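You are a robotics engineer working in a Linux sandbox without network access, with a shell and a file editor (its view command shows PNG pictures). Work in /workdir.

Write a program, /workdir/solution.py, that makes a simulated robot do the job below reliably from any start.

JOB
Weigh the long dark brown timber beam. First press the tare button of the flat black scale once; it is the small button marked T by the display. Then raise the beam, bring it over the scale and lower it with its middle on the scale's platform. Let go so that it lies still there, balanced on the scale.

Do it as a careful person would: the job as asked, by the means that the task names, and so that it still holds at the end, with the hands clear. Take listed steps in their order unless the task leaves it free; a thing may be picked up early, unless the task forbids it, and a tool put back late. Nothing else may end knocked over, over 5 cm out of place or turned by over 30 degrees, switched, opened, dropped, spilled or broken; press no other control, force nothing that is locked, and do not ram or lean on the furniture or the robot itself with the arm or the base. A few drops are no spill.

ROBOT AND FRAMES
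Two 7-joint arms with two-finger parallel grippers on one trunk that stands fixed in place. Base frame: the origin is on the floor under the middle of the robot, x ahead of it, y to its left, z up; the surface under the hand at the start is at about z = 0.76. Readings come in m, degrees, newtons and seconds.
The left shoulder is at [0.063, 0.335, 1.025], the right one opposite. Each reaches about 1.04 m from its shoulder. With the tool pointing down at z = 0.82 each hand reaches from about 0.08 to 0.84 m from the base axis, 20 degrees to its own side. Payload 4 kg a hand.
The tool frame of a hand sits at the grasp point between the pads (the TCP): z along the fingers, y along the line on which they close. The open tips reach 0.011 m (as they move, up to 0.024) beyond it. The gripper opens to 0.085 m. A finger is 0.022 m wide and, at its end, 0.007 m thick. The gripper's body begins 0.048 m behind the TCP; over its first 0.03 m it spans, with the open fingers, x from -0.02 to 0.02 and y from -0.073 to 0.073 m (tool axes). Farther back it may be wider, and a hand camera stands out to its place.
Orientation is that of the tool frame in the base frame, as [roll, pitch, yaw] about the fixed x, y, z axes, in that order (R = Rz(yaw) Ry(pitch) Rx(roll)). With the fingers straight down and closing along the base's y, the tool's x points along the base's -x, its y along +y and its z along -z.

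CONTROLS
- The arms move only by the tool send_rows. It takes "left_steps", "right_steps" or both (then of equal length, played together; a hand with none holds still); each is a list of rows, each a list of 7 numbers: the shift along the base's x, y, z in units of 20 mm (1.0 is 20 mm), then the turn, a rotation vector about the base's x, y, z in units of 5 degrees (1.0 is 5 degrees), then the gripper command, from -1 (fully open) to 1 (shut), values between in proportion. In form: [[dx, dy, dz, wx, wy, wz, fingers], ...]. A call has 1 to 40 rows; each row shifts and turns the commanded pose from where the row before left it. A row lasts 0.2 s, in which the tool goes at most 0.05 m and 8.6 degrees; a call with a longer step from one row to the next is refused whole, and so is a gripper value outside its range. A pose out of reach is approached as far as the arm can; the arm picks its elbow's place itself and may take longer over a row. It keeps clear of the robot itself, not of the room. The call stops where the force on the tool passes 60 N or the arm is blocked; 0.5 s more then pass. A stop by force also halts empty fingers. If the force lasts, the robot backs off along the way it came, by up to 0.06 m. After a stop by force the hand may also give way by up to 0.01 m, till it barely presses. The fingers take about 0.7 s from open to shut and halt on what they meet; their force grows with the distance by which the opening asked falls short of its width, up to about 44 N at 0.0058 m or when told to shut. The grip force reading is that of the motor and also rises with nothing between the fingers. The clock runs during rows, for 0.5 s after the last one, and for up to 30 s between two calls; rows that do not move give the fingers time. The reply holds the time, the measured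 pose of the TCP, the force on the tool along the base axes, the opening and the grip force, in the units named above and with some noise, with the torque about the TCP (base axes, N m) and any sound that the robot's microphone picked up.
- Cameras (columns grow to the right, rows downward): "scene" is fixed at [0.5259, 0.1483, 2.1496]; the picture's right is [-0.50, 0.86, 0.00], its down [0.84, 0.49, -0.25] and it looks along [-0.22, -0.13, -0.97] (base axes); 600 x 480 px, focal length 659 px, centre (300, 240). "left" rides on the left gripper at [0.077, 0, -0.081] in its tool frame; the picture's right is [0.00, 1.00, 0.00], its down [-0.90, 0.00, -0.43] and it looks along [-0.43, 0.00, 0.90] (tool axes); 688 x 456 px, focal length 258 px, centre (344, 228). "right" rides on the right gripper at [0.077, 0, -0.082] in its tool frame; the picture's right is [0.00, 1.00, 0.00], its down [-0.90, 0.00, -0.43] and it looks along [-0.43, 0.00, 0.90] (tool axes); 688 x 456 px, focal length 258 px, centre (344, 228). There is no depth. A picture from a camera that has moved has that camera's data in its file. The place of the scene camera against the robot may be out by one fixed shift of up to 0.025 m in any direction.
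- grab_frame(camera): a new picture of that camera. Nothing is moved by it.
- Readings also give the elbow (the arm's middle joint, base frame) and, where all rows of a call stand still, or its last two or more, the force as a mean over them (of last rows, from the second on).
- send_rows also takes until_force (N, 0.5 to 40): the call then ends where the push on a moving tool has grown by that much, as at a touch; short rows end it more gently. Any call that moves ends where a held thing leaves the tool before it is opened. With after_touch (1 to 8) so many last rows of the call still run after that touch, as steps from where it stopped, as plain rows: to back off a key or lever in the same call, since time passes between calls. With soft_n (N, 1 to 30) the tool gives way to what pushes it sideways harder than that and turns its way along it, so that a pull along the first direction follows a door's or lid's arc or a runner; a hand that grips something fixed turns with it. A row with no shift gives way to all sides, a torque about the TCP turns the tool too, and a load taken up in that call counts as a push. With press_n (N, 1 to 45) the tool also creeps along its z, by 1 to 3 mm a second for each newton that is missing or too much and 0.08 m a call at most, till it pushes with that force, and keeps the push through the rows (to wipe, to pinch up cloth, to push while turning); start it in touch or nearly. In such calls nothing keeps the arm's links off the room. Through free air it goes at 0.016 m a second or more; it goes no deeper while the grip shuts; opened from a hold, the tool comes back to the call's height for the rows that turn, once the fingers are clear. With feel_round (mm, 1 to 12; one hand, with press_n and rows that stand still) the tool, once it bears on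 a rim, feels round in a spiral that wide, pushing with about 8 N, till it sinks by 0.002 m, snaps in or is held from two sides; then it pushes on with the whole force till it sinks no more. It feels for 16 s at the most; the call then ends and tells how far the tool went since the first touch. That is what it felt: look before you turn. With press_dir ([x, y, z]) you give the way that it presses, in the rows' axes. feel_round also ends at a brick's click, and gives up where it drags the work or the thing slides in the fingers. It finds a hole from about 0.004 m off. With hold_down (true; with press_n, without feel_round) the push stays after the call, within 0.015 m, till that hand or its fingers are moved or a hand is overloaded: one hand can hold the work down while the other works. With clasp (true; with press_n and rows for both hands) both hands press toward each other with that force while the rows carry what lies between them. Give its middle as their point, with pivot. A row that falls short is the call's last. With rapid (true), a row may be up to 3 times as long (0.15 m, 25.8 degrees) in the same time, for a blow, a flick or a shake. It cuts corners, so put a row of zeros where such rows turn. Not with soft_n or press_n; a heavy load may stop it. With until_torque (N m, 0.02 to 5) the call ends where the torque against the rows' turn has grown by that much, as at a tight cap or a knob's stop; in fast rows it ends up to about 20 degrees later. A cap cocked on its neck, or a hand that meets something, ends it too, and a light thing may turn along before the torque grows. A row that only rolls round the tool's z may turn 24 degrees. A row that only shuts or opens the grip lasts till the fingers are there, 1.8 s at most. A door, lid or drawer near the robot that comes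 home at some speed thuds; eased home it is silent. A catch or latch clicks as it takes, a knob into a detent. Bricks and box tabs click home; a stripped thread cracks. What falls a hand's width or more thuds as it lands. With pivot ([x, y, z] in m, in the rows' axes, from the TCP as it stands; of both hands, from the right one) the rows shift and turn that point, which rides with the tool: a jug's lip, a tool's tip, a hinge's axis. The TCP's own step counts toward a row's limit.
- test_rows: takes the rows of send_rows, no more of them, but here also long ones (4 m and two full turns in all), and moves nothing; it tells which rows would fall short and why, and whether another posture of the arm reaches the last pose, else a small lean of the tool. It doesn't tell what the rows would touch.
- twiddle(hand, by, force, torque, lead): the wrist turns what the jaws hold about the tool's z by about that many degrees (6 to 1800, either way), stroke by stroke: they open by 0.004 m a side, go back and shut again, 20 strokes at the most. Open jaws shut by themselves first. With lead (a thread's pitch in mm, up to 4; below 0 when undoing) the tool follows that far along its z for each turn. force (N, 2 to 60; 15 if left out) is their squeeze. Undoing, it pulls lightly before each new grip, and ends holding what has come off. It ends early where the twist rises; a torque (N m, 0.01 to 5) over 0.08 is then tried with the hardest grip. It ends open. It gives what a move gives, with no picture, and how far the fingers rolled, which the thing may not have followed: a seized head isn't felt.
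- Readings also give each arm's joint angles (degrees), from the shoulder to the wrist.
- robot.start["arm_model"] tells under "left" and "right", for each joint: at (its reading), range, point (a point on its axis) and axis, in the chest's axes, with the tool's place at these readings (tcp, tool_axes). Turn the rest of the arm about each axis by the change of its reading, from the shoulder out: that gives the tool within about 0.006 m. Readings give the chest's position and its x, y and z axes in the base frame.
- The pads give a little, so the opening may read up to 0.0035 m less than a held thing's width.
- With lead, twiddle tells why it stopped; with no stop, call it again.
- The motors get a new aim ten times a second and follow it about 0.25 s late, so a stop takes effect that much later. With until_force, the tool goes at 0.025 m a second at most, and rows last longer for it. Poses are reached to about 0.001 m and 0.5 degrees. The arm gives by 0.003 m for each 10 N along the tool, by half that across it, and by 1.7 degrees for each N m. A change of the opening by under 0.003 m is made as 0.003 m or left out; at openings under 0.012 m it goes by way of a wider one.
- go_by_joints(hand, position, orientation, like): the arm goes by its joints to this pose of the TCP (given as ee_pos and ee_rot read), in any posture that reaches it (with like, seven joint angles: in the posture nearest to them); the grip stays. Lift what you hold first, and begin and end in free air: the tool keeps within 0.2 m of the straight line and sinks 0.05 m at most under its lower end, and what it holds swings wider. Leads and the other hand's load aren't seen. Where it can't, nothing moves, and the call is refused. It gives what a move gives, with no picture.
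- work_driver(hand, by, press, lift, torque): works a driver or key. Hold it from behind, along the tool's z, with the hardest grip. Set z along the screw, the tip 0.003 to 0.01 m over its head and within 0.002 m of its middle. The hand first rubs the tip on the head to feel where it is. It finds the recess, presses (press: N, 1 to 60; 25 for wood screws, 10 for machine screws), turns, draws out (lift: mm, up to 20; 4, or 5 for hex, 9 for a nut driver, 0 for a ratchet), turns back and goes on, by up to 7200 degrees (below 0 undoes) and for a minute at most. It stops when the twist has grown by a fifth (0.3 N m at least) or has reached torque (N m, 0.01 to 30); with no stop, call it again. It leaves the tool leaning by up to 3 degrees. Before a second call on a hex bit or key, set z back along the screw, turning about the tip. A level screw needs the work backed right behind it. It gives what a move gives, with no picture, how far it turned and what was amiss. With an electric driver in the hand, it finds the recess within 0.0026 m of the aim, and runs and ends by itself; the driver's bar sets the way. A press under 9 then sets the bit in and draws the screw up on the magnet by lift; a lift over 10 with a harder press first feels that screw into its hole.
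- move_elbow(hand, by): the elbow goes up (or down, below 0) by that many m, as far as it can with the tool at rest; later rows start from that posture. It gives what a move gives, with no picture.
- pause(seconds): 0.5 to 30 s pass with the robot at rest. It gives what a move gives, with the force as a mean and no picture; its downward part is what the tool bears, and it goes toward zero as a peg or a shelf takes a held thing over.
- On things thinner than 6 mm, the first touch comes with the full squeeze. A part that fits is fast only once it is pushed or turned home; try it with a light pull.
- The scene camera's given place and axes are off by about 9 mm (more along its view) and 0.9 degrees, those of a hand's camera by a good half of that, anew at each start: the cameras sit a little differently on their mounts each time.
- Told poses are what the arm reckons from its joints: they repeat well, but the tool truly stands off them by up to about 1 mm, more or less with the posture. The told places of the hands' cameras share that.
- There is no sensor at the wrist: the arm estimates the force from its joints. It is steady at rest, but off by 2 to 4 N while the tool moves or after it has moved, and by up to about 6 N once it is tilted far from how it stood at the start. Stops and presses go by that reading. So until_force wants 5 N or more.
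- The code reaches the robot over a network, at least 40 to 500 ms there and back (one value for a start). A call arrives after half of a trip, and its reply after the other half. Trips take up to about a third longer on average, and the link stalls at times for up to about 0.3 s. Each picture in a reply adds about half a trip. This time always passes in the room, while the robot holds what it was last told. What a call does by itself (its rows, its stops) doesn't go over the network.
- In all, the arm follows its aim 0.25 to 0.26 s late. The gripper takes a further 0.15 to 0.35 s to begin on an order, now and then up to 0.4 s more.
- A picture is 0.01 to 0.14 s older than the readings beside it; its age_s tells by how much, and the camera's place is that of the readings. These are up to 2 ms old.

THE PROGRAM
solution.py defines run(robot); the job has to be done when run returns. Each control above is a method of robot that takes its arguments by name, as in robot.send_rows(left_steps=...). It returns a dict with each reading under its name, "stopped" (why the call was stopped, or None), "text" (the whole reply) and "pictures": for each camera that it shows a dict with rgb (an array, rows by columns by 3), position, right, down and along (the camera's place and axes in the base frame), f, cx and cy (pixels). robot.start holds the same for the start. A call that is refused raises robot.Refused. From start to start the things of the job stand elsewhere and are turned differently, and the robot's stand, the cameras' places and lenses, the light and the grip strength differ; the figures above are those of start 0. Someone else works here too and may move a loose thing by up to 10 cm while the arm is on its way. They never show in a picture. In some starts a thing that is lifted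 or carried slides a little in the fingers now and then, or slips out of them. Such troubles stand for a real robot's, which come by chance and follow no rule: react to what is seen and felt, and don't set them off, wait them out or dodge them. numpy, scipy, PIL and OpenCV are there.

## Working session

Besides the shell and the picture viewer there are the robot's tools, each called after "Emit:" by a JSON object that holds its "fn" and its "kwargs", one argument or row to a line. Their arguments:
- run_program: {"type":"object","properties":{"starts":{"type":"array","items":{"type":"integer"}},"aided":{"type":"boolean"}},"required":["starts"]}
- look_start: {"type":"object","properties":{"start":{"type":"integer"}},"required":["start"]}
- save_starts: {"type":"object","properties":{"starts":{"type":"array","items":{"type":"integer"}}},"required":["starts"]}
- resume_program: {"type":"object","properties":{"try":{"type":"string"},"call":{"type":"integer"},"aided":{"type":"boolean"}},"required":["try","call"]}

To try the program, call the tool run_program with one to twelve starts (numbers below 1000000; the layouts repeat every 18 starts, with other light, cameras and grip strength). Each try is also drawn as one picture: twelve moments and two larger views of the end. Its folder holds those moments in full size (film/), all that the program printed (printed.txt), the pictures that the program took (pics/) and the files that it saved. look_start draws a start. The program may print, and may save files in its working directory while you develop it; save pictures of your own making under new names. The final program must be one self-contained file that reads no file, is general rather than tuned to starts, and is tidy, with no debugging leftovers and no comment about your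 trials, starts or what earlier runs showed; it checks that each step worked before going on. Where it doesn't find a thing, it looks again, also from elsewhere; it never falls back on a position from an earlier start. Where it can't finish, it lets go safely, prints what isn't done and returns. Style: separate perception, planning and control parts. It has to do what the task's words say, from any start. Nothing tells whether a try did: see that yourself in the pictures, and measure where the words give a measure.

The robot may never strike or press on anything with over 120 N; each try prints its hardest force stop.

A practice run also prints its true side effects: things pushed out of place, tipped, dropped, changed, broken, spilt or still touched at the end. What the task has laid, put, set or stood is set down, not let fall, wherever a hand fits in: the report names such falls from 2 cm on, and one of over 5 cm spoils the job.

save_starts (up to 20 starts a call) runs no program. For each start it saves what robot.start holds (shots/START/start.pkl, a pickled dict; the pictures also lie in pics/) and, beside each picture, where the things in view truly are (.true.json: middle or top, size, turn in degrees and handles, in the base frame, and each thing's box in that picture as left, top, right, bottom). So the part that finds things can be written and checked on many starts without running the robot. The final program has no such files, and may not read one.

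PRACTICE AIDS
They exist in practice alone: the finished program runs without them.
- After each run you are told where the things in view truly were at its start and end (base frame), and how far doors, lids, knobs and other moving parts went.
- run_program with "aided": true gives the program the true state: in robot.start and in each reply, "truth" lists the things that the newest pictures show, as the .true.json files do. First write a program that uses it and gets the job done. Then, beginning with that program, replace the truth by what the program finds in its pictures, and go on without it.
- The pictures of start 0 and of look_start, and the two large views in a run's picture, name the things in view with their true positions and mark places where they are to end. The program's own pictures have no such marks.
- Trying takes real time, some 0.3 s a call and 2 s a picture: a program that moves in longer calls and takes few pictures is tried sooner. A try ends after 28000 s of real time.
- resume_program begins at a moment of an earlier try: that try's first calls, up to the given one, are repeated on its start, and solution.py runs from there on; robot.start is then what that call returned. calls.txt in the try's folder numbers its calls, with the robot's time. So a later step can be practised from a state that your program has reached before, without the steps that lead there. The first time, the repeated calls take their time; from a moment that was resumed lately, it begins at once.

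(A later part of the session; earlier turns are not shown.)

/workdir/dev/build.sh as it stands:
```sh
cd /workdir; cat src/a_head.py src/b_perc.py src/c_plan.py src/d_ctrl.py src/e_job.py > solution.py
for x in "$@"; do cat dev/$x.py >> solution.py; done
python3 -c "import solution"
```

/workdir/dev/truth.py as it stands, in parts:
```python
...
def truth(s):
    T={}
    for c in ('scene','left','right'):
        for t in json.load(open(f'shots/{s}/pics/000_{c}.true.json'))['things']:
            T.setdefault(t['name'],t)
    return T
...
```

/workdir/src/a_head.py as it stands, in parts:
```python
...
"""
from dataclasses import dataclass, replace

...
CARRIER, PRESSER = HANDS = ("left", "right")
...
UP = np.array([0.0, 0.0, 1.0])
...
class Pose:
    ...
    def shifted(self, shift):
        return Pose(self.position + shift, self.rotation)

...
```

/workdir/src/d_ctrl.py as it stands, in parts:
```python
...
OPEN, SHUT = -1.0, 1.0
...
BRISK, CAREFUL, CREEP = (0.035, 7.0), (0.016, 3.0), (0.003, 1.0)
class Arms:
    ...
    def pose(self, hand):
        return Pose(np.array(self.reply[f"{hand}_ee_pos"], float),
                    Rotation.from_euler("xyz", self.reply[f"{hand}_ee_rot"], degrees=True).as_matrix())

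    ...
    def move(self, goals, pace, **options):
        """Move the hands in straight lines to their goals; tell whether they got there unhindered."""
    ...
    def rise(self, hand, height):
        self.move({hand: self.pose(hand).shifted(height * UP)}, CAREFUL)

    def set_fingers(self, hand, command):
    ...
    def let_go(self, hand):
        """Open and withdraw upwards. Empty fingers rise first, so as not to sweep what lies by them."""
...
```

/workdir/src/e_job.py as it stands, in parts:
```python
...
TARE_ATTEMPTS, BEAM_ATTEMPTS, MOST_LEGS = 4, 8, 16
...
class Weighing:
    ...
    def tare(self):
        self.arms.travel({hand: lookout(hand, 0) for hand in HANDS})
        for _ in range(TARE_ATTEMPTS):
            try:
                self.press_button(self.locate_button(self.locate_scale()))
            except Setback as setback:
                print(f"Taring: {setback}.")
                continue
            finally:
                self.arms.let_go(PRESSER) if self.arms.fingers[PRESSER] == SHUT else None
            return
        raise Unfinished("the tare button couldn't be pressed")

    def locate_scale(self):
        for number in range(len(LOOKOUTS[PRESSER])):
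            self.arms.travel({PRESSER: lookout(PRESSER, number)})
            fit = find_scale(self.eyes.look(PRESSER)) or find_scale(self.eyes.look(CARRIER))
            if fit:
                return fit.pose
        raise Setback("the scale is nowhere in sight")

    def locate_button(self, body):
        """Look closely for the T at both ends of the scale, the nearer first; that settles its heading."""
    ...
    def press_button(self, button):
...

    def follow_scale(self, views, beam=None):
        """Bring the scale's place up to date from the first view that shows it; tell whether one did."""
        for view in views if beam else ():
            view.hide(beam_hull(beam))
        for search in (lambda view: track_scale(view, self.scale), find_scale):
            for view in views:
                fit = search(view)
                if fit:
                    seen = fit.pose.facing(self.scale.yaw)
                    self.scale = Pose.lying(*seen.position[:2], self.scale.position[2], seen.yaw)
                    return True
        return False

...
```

```bash
cd /workdir && cut -c1-200 runs/006_start5/dbg.txt
```

```text
send 3.2 l [0.4498, 0.2687, 1.1194] Fz 2.4 gap 0.0851 [ -2  12 -13  80   3  88 169]
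send 3.2 r [0.4193, -0.2508, 1.08] Fz 1.0 gap 0.0851 [131 -33  83  93  33  91 131]
send 4.0 r [0.4205, -0.2493, 1.08] Fz 0.4 gap 0.0851 [132 -33  83  93  33  91 131]
look right ([0.364, 0.149, 0.78], -75.0, 0) ([0.42, -0.22, 0.769], -90.0, 0)
    mount_error [-0.0051  0.0032  0.0002]
    find_scale [ 0.4154 -0.2197  0.7689] y-0.2 p0.0 sup 1.00 n 186 d 0.5
send 6.7 r [0.3292, -0.2749, 0.9006] Fz 0.6 gap 0.0851 [126 -37  89 130  44  60 116]
look right ([0.364, 0.149, 0.78], -75.0, 0) ([0.42, -0.22, 0.769], -90.0, 0)
    mount_error [-0.0051  0.0033  0.0002]
    track_scale [ 0.4185 -0.2198  0.7668] y-0.4 p0.0 sup 0.96 n 153 d 0.6
    find_button [ 0.3331 -0.2742  0.7788]
send 9.0 r [0.3294, -0.2748, 0.9008] Fz 0.5 gap 0.0 [126 -37  89 130  44  60 116]
send 10.1 r [0.3325, -0.2742, 0.8478] Fz -0.1 gap 0.0 [134 -40 101 135  54  51 109]
look right ([0.364, 0.149, 0.78], -75.0, 0) ([0.42, -0.22, 0.769], -90.0, 0)
    track_scale [ 0.4196 -0.2188  0.767 ] y-0.2 p0.0 sup 0.81 n 69 d 0.6
    find_button [ 0.3338 -0.274   0.7791]
send 11.1 r [0.3343, -0.2742, 0.8296] Fz 0.6 gap 0.0 [138 -42 106 136  59  49 106]
send 13.3 r [0.334, -0.2738, 0.8078] Fz 1.5 gap 0.0 [141 -44 111 137  64  46 102]
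paus 14.5 l [0.4505, 0.269, 1.1196] Fz 2.1 gap 0.0851 [ -2  12 -13  80   3  88 169]
paus 14.5 r [0.3341, -0.2738, 0.8081] Fz 1.6 gap 0.0 [141 -44 111 137  64  46 102]
send 15.7 r [0.334, -0.2739, 0.8071] Fz 1.1 gap 0.0 [141 -44 111 137  64  45 102]
send 16.9 r [0.3339, -0.2738, 0.8063] Fz 1.4 gap 0.0 [141 -44 111 137  65  45 102]
send 18.1 r [0.334, -0.2738, 0.8051] Fz 1.1 gap 0.0 [141 -44 112 137  65  45 101]
send 19.4 r [0.334, -0.2737, 0.8041] Fz 0.8 gap 0.0 [141 -44 112 137  65  45 101]
send 20.6 r [0.3343, -0.2738, 0.8035] Fz 2.9 gap 0.0 [142 -44 112 137  66  45 101]
send 21.9 r [0.3342, -0.274, 0.8028] Fz 3.7 gap 0.0 [142 -44 112 137  66  45 101] heard: click
send 23.1 r [0.3343, -0.2738, 0.802] Fz 4.2 gap 0.0 [142 -44 112 138  66  45 100]
send 24.4 r [0.3343, -0.2738, 0.8019] Fz 7.9 gap 0.0 [142 -44 112 138  66  45 100]
send 26.2 r [0.3336, -0.2739, 0.8899] Fz -0.2 gap 0.0 [128 -37  92 131  45  57 116]
send 28.0 r [0.3335, -0.2734, 0.8901] Fz 0.0 gap 0.0851 [128 -37  92 131  45  57 116]
send 30.5 r [0.4275, -0.4593, 1.0882] Fz 1.2 gap 0.0851 [102 -54  74  82  33 100 159]
send 32.1 l [0.4495, 0.271, 1.1207] Fz 0.6 gap 0.0851 [ -2  11 -13  80   3  88 169]
look left ([0.364, 0.149, 0.78], -75.0, 0) ([0.42, -0.22, 0.769], -90.0, 0)
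    mount_error [-0.0052 -0.0032 -0.0004]
look right ([0.364, 0.149, 0.78], -75.0, 0) ([0.42, -0.22, 0.769], -90.0, 0)
    mount_error [-0.0049  0.0032 -0.0002]
    find_beam [0.3664 0.1466 0.7788] y105.4 p-0.4 sup 0.96 n 291 d 1.9
    find_beam [0.3593 0.1534 0.778 ] y105.2 p-0.3 sup 1.00 n 302 d 4.9
    track_scale [ 0.4152 -0.2235  0.7697] y-0.1 p0.0 sup 0.88 n 170 d 0.6
    settled [0.3593 0.1534 0.7799] y105.2 p-0.0
send 37.0 l [0.3684, 0.1237, 0.98] Fz 0.7 gap 0.0851 [  6   4 -10 122 -30  44  78]
look left ([0.364, 0.149, 0.78], -75.0, 0) ([0.42, -0.22, 0.769], -90.0, 0)
    mount_error [-0.0051 -0.0033 -0.0001]
    track_beam [0.3641 0.1508 0.7799] y105.4 p-0.1 sup 1.00 n 191 d 2.8
    settled [0.3641 0.1508 0.7799] y105.4 p-0.0
    lean_to_reach 12
send 38.8 l [0.3641, 0.151, 0.8491] Fz 0.8 gap 0.0851 [ 17  20  -5 128 -19  25  69]
look left ([0.364, 0.149, 0.78], -75.0, 0) ([0.42, -0.22, 0.769], -90.0, 0)
    mount_error [-0.0052 -0.0032 -0.0004]
    track_beam [0.3645 0.1509 0.7789] y105.4 p0.2 sup 1.00 n 104 d 20.0
    settled [0.3645 0.1509 0.7799] y105.4 p-0.0
send 40.4 l [0.3637, 0.1507, 0.8301] Fz 2.0 gap 0.0851 [ 18  23  -6 129 -19  21  69]
send 44.0 l [0.365, 0.1504, 0.7884] Fz 2.4 gap 0.0851 [ 15  31 -10 131 -21  13  72]
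send 46.0 l [0.3652, 0.1507, 0.7888] Fz 3.1 gap 0.062 [ 14  31 -10 131 -21  12  72]
    next_waypoint [0.3645 0.1509 0.8199] y105.4 p-0.0
send 47.6 l [0.3658, 0.1504, 0.8284] Fz 1.5 gap 0.0508 [ 16  24  -8 129 -19  21  69] stopped in row 3 (left hand): the held thing left the tool; the commanded pose is now the measured one
send 48.2 l [0.366, 0.1504, 0.8321] Fz 0.9 gap 0.0 [ 16  23  -8 129 -18  22  69] stopped in row 1 (left hand): the held thing left the tool; the commanded pose is now the measured one
send 50.0 l [0.3659, 0.1505, 0.8322] Fz 0.9 gap 0.0847 [ 16  23  -8 129 -18  22  69]
send 53.9 l [0.4509, 0.271, 1.1199] Fz 2.7 gap 0.0847 [ -7  12 -20  80   4  89 167]
look left ([0.36, 0.148, 0.78], -73.0, 0) ([0.42, -0.22, 0.769], -90.0, 0)
look right ([0.36, 0.148, 0.78], -73.0, 0) ([0.42, -0.22, 0.769], -90.0, 0)
    find_beam [0.362  0.1458 0.778 ] y107.3 p-0.1 sup 0.94 n 276 d 2.1
    find_beam [0.3551 0.1514 0.7788] y107.0 p-0.3 sup 1.00 n 302 d 4.8
    track_scale [ 0.4151 -0.2236  0.7697] y-0.1 p0.0 sup 0.86 n 167 d 0.6
    settled [0.3551 0.1514 0.7799] y107.0 p-0.0
send 58.5 l [0.3642, 0.1217, 0.9807] Fz 1.3 gap 0.0847 [  2   4 -16 122 -29  43  75]
look left ([0.36, 0.148, 0.78], -73.0, 0) ([0.42, -0.22, 0.769], -90.0, 0)
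    track_beam [0.3599 0.1497 0.7801] y107.3 p-0.1 sup 1.00 n 191 d 2.8
    settled [0.3599 0.1497 0.7799] y107.3 p-0.0
    lean_to_reach 12
send 60.2 l [0.3593, 0.1488, 0.8495] Fz 1.3 gap 0.0847 [ 13  20 -12 129 -13  23  60]
look left ([0.36, 0.148, 0.78], -73.0, 0) ([0.42, -0.22, 0.769], -90.0, 0)
    track_beam [0.3604 0.1499 0.7791] y107.3 p0.2 sup 1.00 n 106 d 20.0
    settled [0.3604 0.1499 0.7799] y107.3 p-0.0
send 61.5 l [0.3606, 0.15, 0.8302] Fz 3.2 gap 0.0847 [ 14  23 -12 130 -12  19  60]
send 65.1 l [0.3608, 0.1505, 0.7884] Fz 1.8 gap 0.0847 [ 13  31 -13 132 -12  11  61]
send 67.1 l [0.3602, 0.1505, 0.7888] Fz 2.8 gap 0.062 [ 13  31 -13 132 -12  11  61]
    next_waypoint [0.3604 0.1499 0.8199] y107.3 p-0.0
send 69.0 l [0.3602, 0.1506, 0.828] Fz 2.7 gap 0.0108 [ 14  24 -11 130 -13  19  61] stopped in row 3 (left hand): the held thing left the tool; the commanded pose is now the measured one
send 69.6 l [0.3602, 0.1506, 0.8322] Fz 2.4 gap 0.0 [ 14  23 -11 130 -13  20  61] stopped in row 1 (left hand): the held thing left the tool; the commanded pose is now the measured one
send 71.3 l [0.3605, 0.1507, 0.8321] Fz 2.4 gap 0.0847 [ 14  23 -11 130 -13  20  61]
send 75.1 l [0.4492, 0.2704, 1.1204] Fz 2.2 gap 0.0847 [-12  13 -27  80   6  89 166]
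look left ([0.361, 0.147, 0.78], -74.0, 0) ([0.42, -0.22, 0.769], -90.0, 0)
look right ([0.361, 0.147, 0.78], -74.0, 0) ([0.42, -0.22, 0.769], -90.0, 0)
    find_beam [0.363  0.1451 0.7785] y106.7 p-0.3 sup 0.95 n 284 d 1.9
    find_beam [0.3559 0.1506 0.7788] y106.4 p-0.2 sup 1.00 n 302 d 4.8
    track_scale [ 0.4152 -0.2237  0.7695] y-0.1 p0.0 sup 0.84 n 161 d 0.6
    settled [0.3559 0.1506 0.7799] y106.4 p-0.0
send 80.1 l [0.3649, 0.1218, 0.9793] Fz 0.8 gap 0.0847 [ -4   5 -22 122 -28  43  74]
look left ([0.361, 0.147, 0.78], -74.0, 0) ([0.42, -0.22, 0.769], -90.0, 0)
    track_beam [0.3604 0.1497 0.7799] y106.6 p-0.0 sup 1.00 n 191 d 2.8
    settled [0.3604 0.1497 0.7799] y106.6 p-0.0
    lean_to_reach 12
send 81.8 l [0.3608, 0.1492, 0.8497] Fz 0.9 gap 0.0847 [ 10  21 -16 128  -9  24  57]
look left ([0.361, 0.147, 0.78], -74.0, 0) ([0.42, -0.22, 0.769], -90.0, 0)
    track_beam [0.3609 0.1498 0.7789] y106.7 p0.2 sup 1.00 n 106 d 20.0
    settled [0.3609 0.1498 0.7799] y106.7 p-0.0
send 83.0 l [0.3604, 0.1501, 0.8303] Fz 1.6 gap 0.0847 [ 10  24 -15 130  -9  20  57]
send 86.7 l [0.3611, 0.1504, 0.7883] Fz 1.8 gap 0.0847 [ 11  31 -15 132  -8  10  58]
send 88.6 l [0.3607, 0.1506, 0.7886] Fz 1.8 gap 0.062 [ 11  31 -15 132  -8  10  58]
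    next_waypoint [0.3609 0.1498 0.8199] y106.7 p-0.0
send 89.9 l [0.3613, 0.1502, 0.8283] Fz -5.7 gap 0.062 [ 11  24 -15 130  -8  18  56]
look left ([0.362, 0.147, 0.82], -73.0, 0) ([0.42, -0.22, 0.769], -90.0, 0)
look right ([0.362, 0.147, 0.82], -73.0, 0) ([0.42, -0.22, 0.769], -90.0, 0)
    track_beam [0.3618 0.1495 0.8183] y107.1 p0.1 sup 1.00 n 36 d 20.0
    track_beam [0.3577 0.1543 0.8163] y107.1 p-0.6 sup 0.99 n 148 d 5.3
    track_scale None
    track_scale [ 0.4152 -0.2236  0.7697] y-0.0 p0.0 sup 0.86 n 166 d 0.6
    next_waypoint [0.3618 0.1495 0.8199] y90.0 p-0.0
send 92.2 l [0.3606, 0.1504, 0.8302] Fz -6.8 gap 0.062 [  5  26 -22 127  -3  24  69]
look left ([0.36, 0.148, 0.818], -90.0, 1) ([0.42, -0.22, 0.769], -90.0, 0)
look right ([0.36, 0.148, 0.818], -90.0, 1) ([0.42, -0.22, 0.769], -90.0, 0)
    track_beam [0.3613 0.1498 0.8163] y90.2 p-0.4 sup 1.00 n 38 d 20.0
    track_beam [0.3561 0.1467 0.8194] y89.9 p-0.1 sup 1.00 n 129 d 5.4
    track_scale None
    track_scale [ 0.4151 -0.2235  0.7697] y-0.1 p0.0 sup 0.90 n 175 d 0.6
    next_waypoint [0.4336 0.1365 0.8199] y89.9 p-0.0
send 94.3 l [0.4328, 0.1373, 0.8323] Fz -6.3 gap 0.062 [  5  32 -19 114  -3  32  72]
look left ([0.433, 0.135, 0.82], -91.0, 0) ([0.42, -0.22, 0.769], -90.0, 0)
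look right ([0.433, 0.135, 0.821], -91.0, 0) ([0.42, -0.22, 0.769], -90.0, 0)
    track_beam [0.4335 0.1366 0.8192] y89.7 p-0.0 sup 1.00 n 38 d 20.0
    track_beam [0.4291 0.138  0.8187] y89.3 p-0.1 sup 1.00 n 136 d 6.1
    track_scale None
    track_scale [ 0.4152 -0.2236  0.7697] y-0.1 p0.0 sup 0.86 n 167 d 0.6
    next_waypoint [ 0.4334 -0.0435  0.8199] y89.9 p-0.0
send 97.8 l [0.4328, -0.0427, 0.8343] Fz -6.4 gap 0.062 [ 30  39 -14  96  -1  38  50]
look left ([0.433, -0.045, 0.822], -91.0, 0) ([0.42, -0.22, 0.769], -90.0, 0)
look right ([0.433, -0.045, 0.822], -91.0, 0) ([0.42, -0.22, 0.769], -90.0, 0)
    track_beam [ 0.4334 -0.0435  0.8207] y89.7 p0.5 sup 1.00 n 38 d 20.0
    track_beam [ 0.4292 -0.0386  0.819 ] y89.9 p0.3 sup 0.66 n 91 d 4.2
    track_scale None
    track_scale [ 0.4152 -0.2241  0.7689] y-0.5 p0.0 sup 0.79 n 133 d 0.6
    next_waypoint [ 0.4332 -0.2242  0.8199] y89.5 p-0.0
send 101.5 l [0.4327, -0.2286, 0.8333] Fz -4.7 gap 0.062 [49 54 -8 63  0 54 37]
look left ([0.433, -0.231, 0.821], -91.0, 0) ([0.42, -0.22, 0.769], -90.0, 0)
look right ([0.433, -0.231, 0.821], -91.0, 0) ([0.42, -0.22, 0.769], -90.0, 0)
    track_beam [ 0.4333 -0.2245  0.8209] y89.7 p-0.5 sup 0.97 n 37 d 20.0
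    track_beam [ 0.4314 -0.231   0.8205] y89.0 p-0.3 sup 0.96 n 135 d 0.9
    track_scale [ 0.42   -0.2198  0.7685] y0.4 p-0.0 sup 1.00 n 66 d 0.3
    next_waypoint [ 0.438  -0.2197  0.8199] y90.4 p-0.0
send 102.8 l [0.4374, -0.2176, 0.8324] Fz -4.3 gap 0.062 [48 53 -9 66  0 52 38]
look left ([0.438, -0.22, 0.82], -90.0, 0) ([0.42, -0.22, 0.769], -90.0, 0)
look right ([0.438, -0.22, 0.82], -90.0, 0) ([0.42, -0.22, 0.769], -90.0, 0)
    track_beam [ 0.438  -0.2202  0.8197] y90.3 p-0.4 sup 0.97 n 37 d 20.0
    track_beam [ 0.4372 -0.2188  0.8196] y89.4 p-0.2 sup 0.92 n 129 d 0.9
    track_scale [ 0.421  -0.2196  0.7684] y0.4 p-0.0 sup 1.00 n 72 d 0.3
    next_waypoint None
paus 104.4 l [0.4376, -0.2171, 0.8319] Fz -5.0 gap 0.062 [48 53 -9 66  0 52 38]
paus 104.4 r [0.4278, -0.4593, 1.088] Fz 0.7 gap 0.0851 [102 -54  74  82  33 100 159]
send 106.9 l [0.4375, -0.2175, 0.8142] Fz -3.2 gap 0.062 [48 54 -9 66  0 50 38] stopped in row 9 (left hand): the force on the tool changed by as much as was asked; the commanded pose now li
send 108.1 l [0.4372, -0.2166, 0.8143] Fz -1.7 gap 0.062 [48 54 -9 66  0 50 38]
send 109.3 l [0.4376, -0.2169, 0.8143] Fz 2.3 gap 0.062 [48 54 -9 66  0 50 38]
send 111.0 l [0.4376, -0.2172, 0.8146] Fz 2.7 gap 0.0851 [48 54 -9 66  0 50 38]
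send 112.8 l [0.4378, -0.217, 0.9024] Fz 0.3 gap 0.0851 [ 48  49 -10  60   0  61  37]
send 114.4 l [0.4386, -0.1695, 1.0577] Fz 1.6 gap 0.0851 [ 35  32 -17  67  -8  63  44]
look left ([0.438, -0.219, 0.798], -90.0, 0) ([0.42, -0.22, 0.769], -90.0, 0)
    track_beam [ 0.4384 -0.2183  0.7984] y90.4 p-0.2 sup 0.87 n 216 d 4.3
    track_scale [ 0.4203 -0.2204  0.7675] y0.4 p-0.0 sup 0.99 n 140 d 0.5
paus 116.3 l [0.4387, -0.1696, 1.058] Fz 1.5 gap 0.0851 [ 35  32 -17  67  -8  63  44]
paus 116.3 r [0.4276, -0.4593, 1.0881] Fz 1.3 gap 0.0851 [102 -54  74  82  33 100 159]
look left ([0.438, -0.219, 0.798], -90.0, 0) ([0.42, -0.22, 0.769], -90.0, 0)
    track_beam [ 0.4384 -0.2181  0.7992] y90.3 p-0.3 sup 0.89 n 219 d 4.3
```

View /workdir/runs/006_start5/film.png

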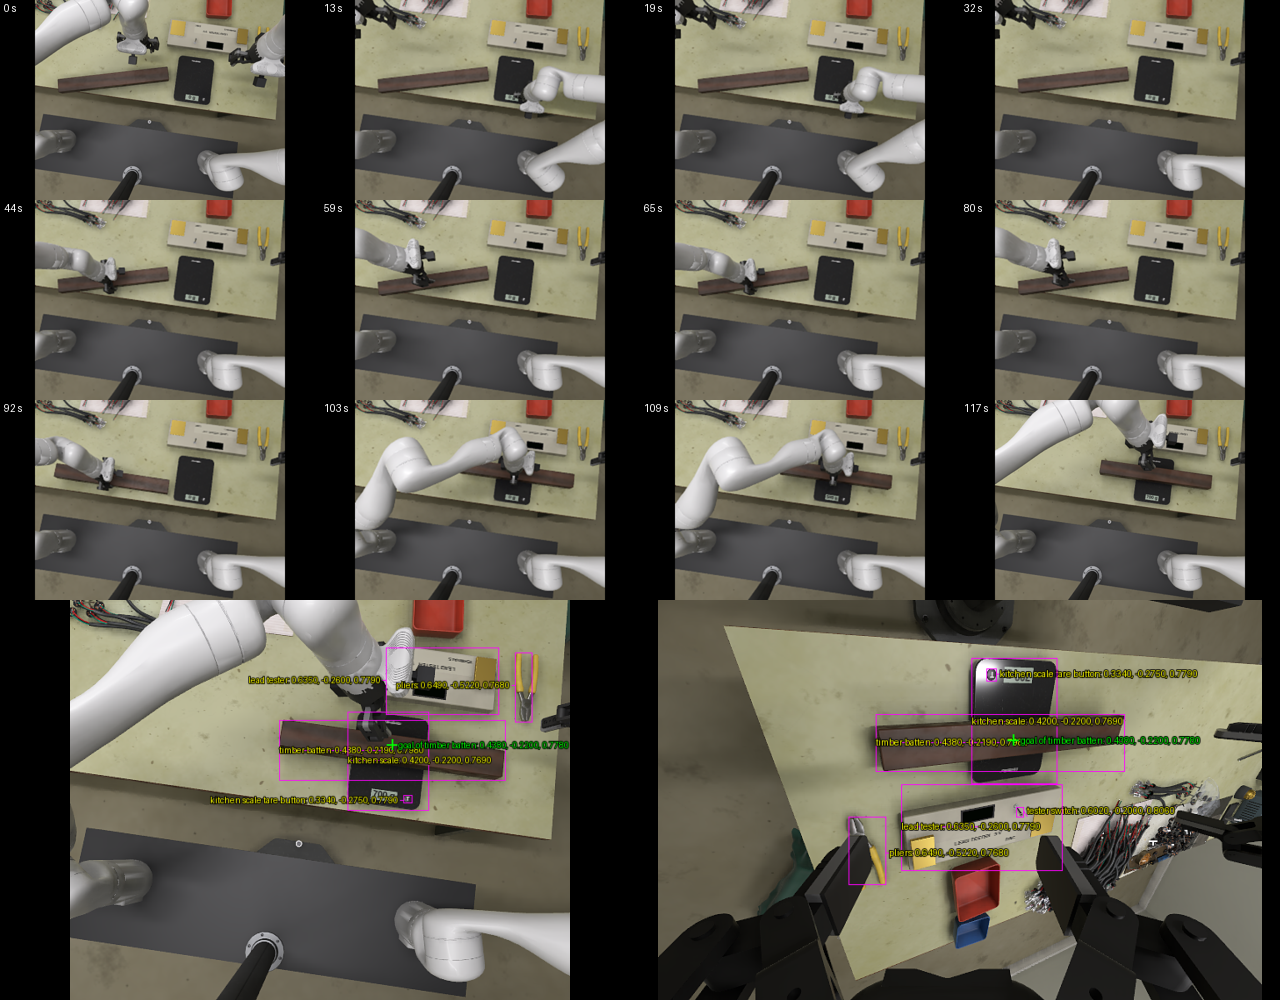

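```bash
cd /workdir && python3 - <<'EOF'
import re
def sub(path, old, new):
    s = open(path).read()
    assert s.count(old) == 1, (path, old, s.count(old))
    open(path, "w").write(s.replace(old, new))

sub("src/a_head.py", "from dataclasses import dataclass, replace", "from dataclasses import dataclass")
sub("src/d_ctrl.py", """        self.move({hand: self.pose(hand).shifted(height * UP)}, CAREFUL)
""", """        \"\"\"Go straight up; fingers that are still closing on nothing may cut a move short.\"\"\"
        goal = self.pose(hand).shifted(height * UP)
        return any(self.move({hand: goal}, CAREFUL) for _ in range(3))
""")
sub("src/e_job.py", """        for _ in range(TARE_ATTEMPTS):
            try:
                self.press_button(self.locate_button(self.locate_scale()))
            except Setback as setback:
                print(f"Taring: {setback}.")
                continue
            finally:
                self.arms.let_go(PRESSER) if self.arms.fingers[PRESSER] == SHUT else None
            return
""", """        for _ in range(TARE_ATTEMPTS):
            try:
                self.press_button(self.locate_button(self.locate_scale()))
            except Setback as setback:
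                print(f"Taring: {setback}.")
            if self.arms.fingers[PRESSER] == SHUT:
                self.arms.let_go(PRESSER)
            if self.tared:
                return
""")
sub("src/e_job.py", """    def follow_scale(self, views, beam=None):
        \"\"\"Bring the scale's place up to date from the first view that shows it; tell whether one did.\"\"\"
        for view in views if beam else ():
""", """    def follow_scale(self, views, beam):
        \"\"\"Bring the scale's place up to date from the first view that shows it; tell whether one did.\"\"\"
        for view in views:
""")
EOF
sh dev/build.sh trace; echo built
cat > dev/summ.py <<'EOF'
"""Per run: truth jumps between looks, slips, prints, last truth."""
import sys, re, glob, ast, numpy as np
for d in sorted(sum([glob.glob(a) for a in sys.argv[1:]], [])):
    L = open(d + "/dbg.txt").read().split("\n")
    out = []; prev = None; t = 0; held = False
    for l in L:
        if l[:4] in ("send", "paus", "go_b"):
            t = l.split()[1]
            if "left the tool" in l: out.append("SLIP@%s %s" % (t, l[l.index("["):l.index("]") + 1]))
            elif "stopped" in l and "as much as was asked" not in l: out.append("STOP@%s %s" % (t, l[l.index("stopped"):][:90]))
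            if l[:4] == "go_b": out.append("joints@" + t)
            if " l [" in l: held = 0.055 < float(l.split("gap ")[1].split()[0]) < 0.068 or held and False
            if "click" in l: out.append("click@" + t)
        if l.startswith("look"):
            T = [ast.literal_eval(x) for x in re.findall(r"\(\[.*?\)", l)]
            cur = {("scale" if abs(x[0][2] - 0.769) < 0.002 else "beam"): x for x in T}
            prev = prev or {}
            for k, v in cur.items():
                if k in prev and not (k == "beam" and (v[0][2] > 0.79 or prev[k][0][2] > 0.79)):
                    dd = np.linalg.norm(np.subtract(v[0], prev[k][0]))
                    if dd > 0.012: out.append("MOVED %s@%s %s->%s" % (k, t, prev[k][:2], v[:2]))
                prev[k] = v
    print(d.split("/")[-1], "t=" + str(t), "; ".join(out))
EOF
```

```text
built
```

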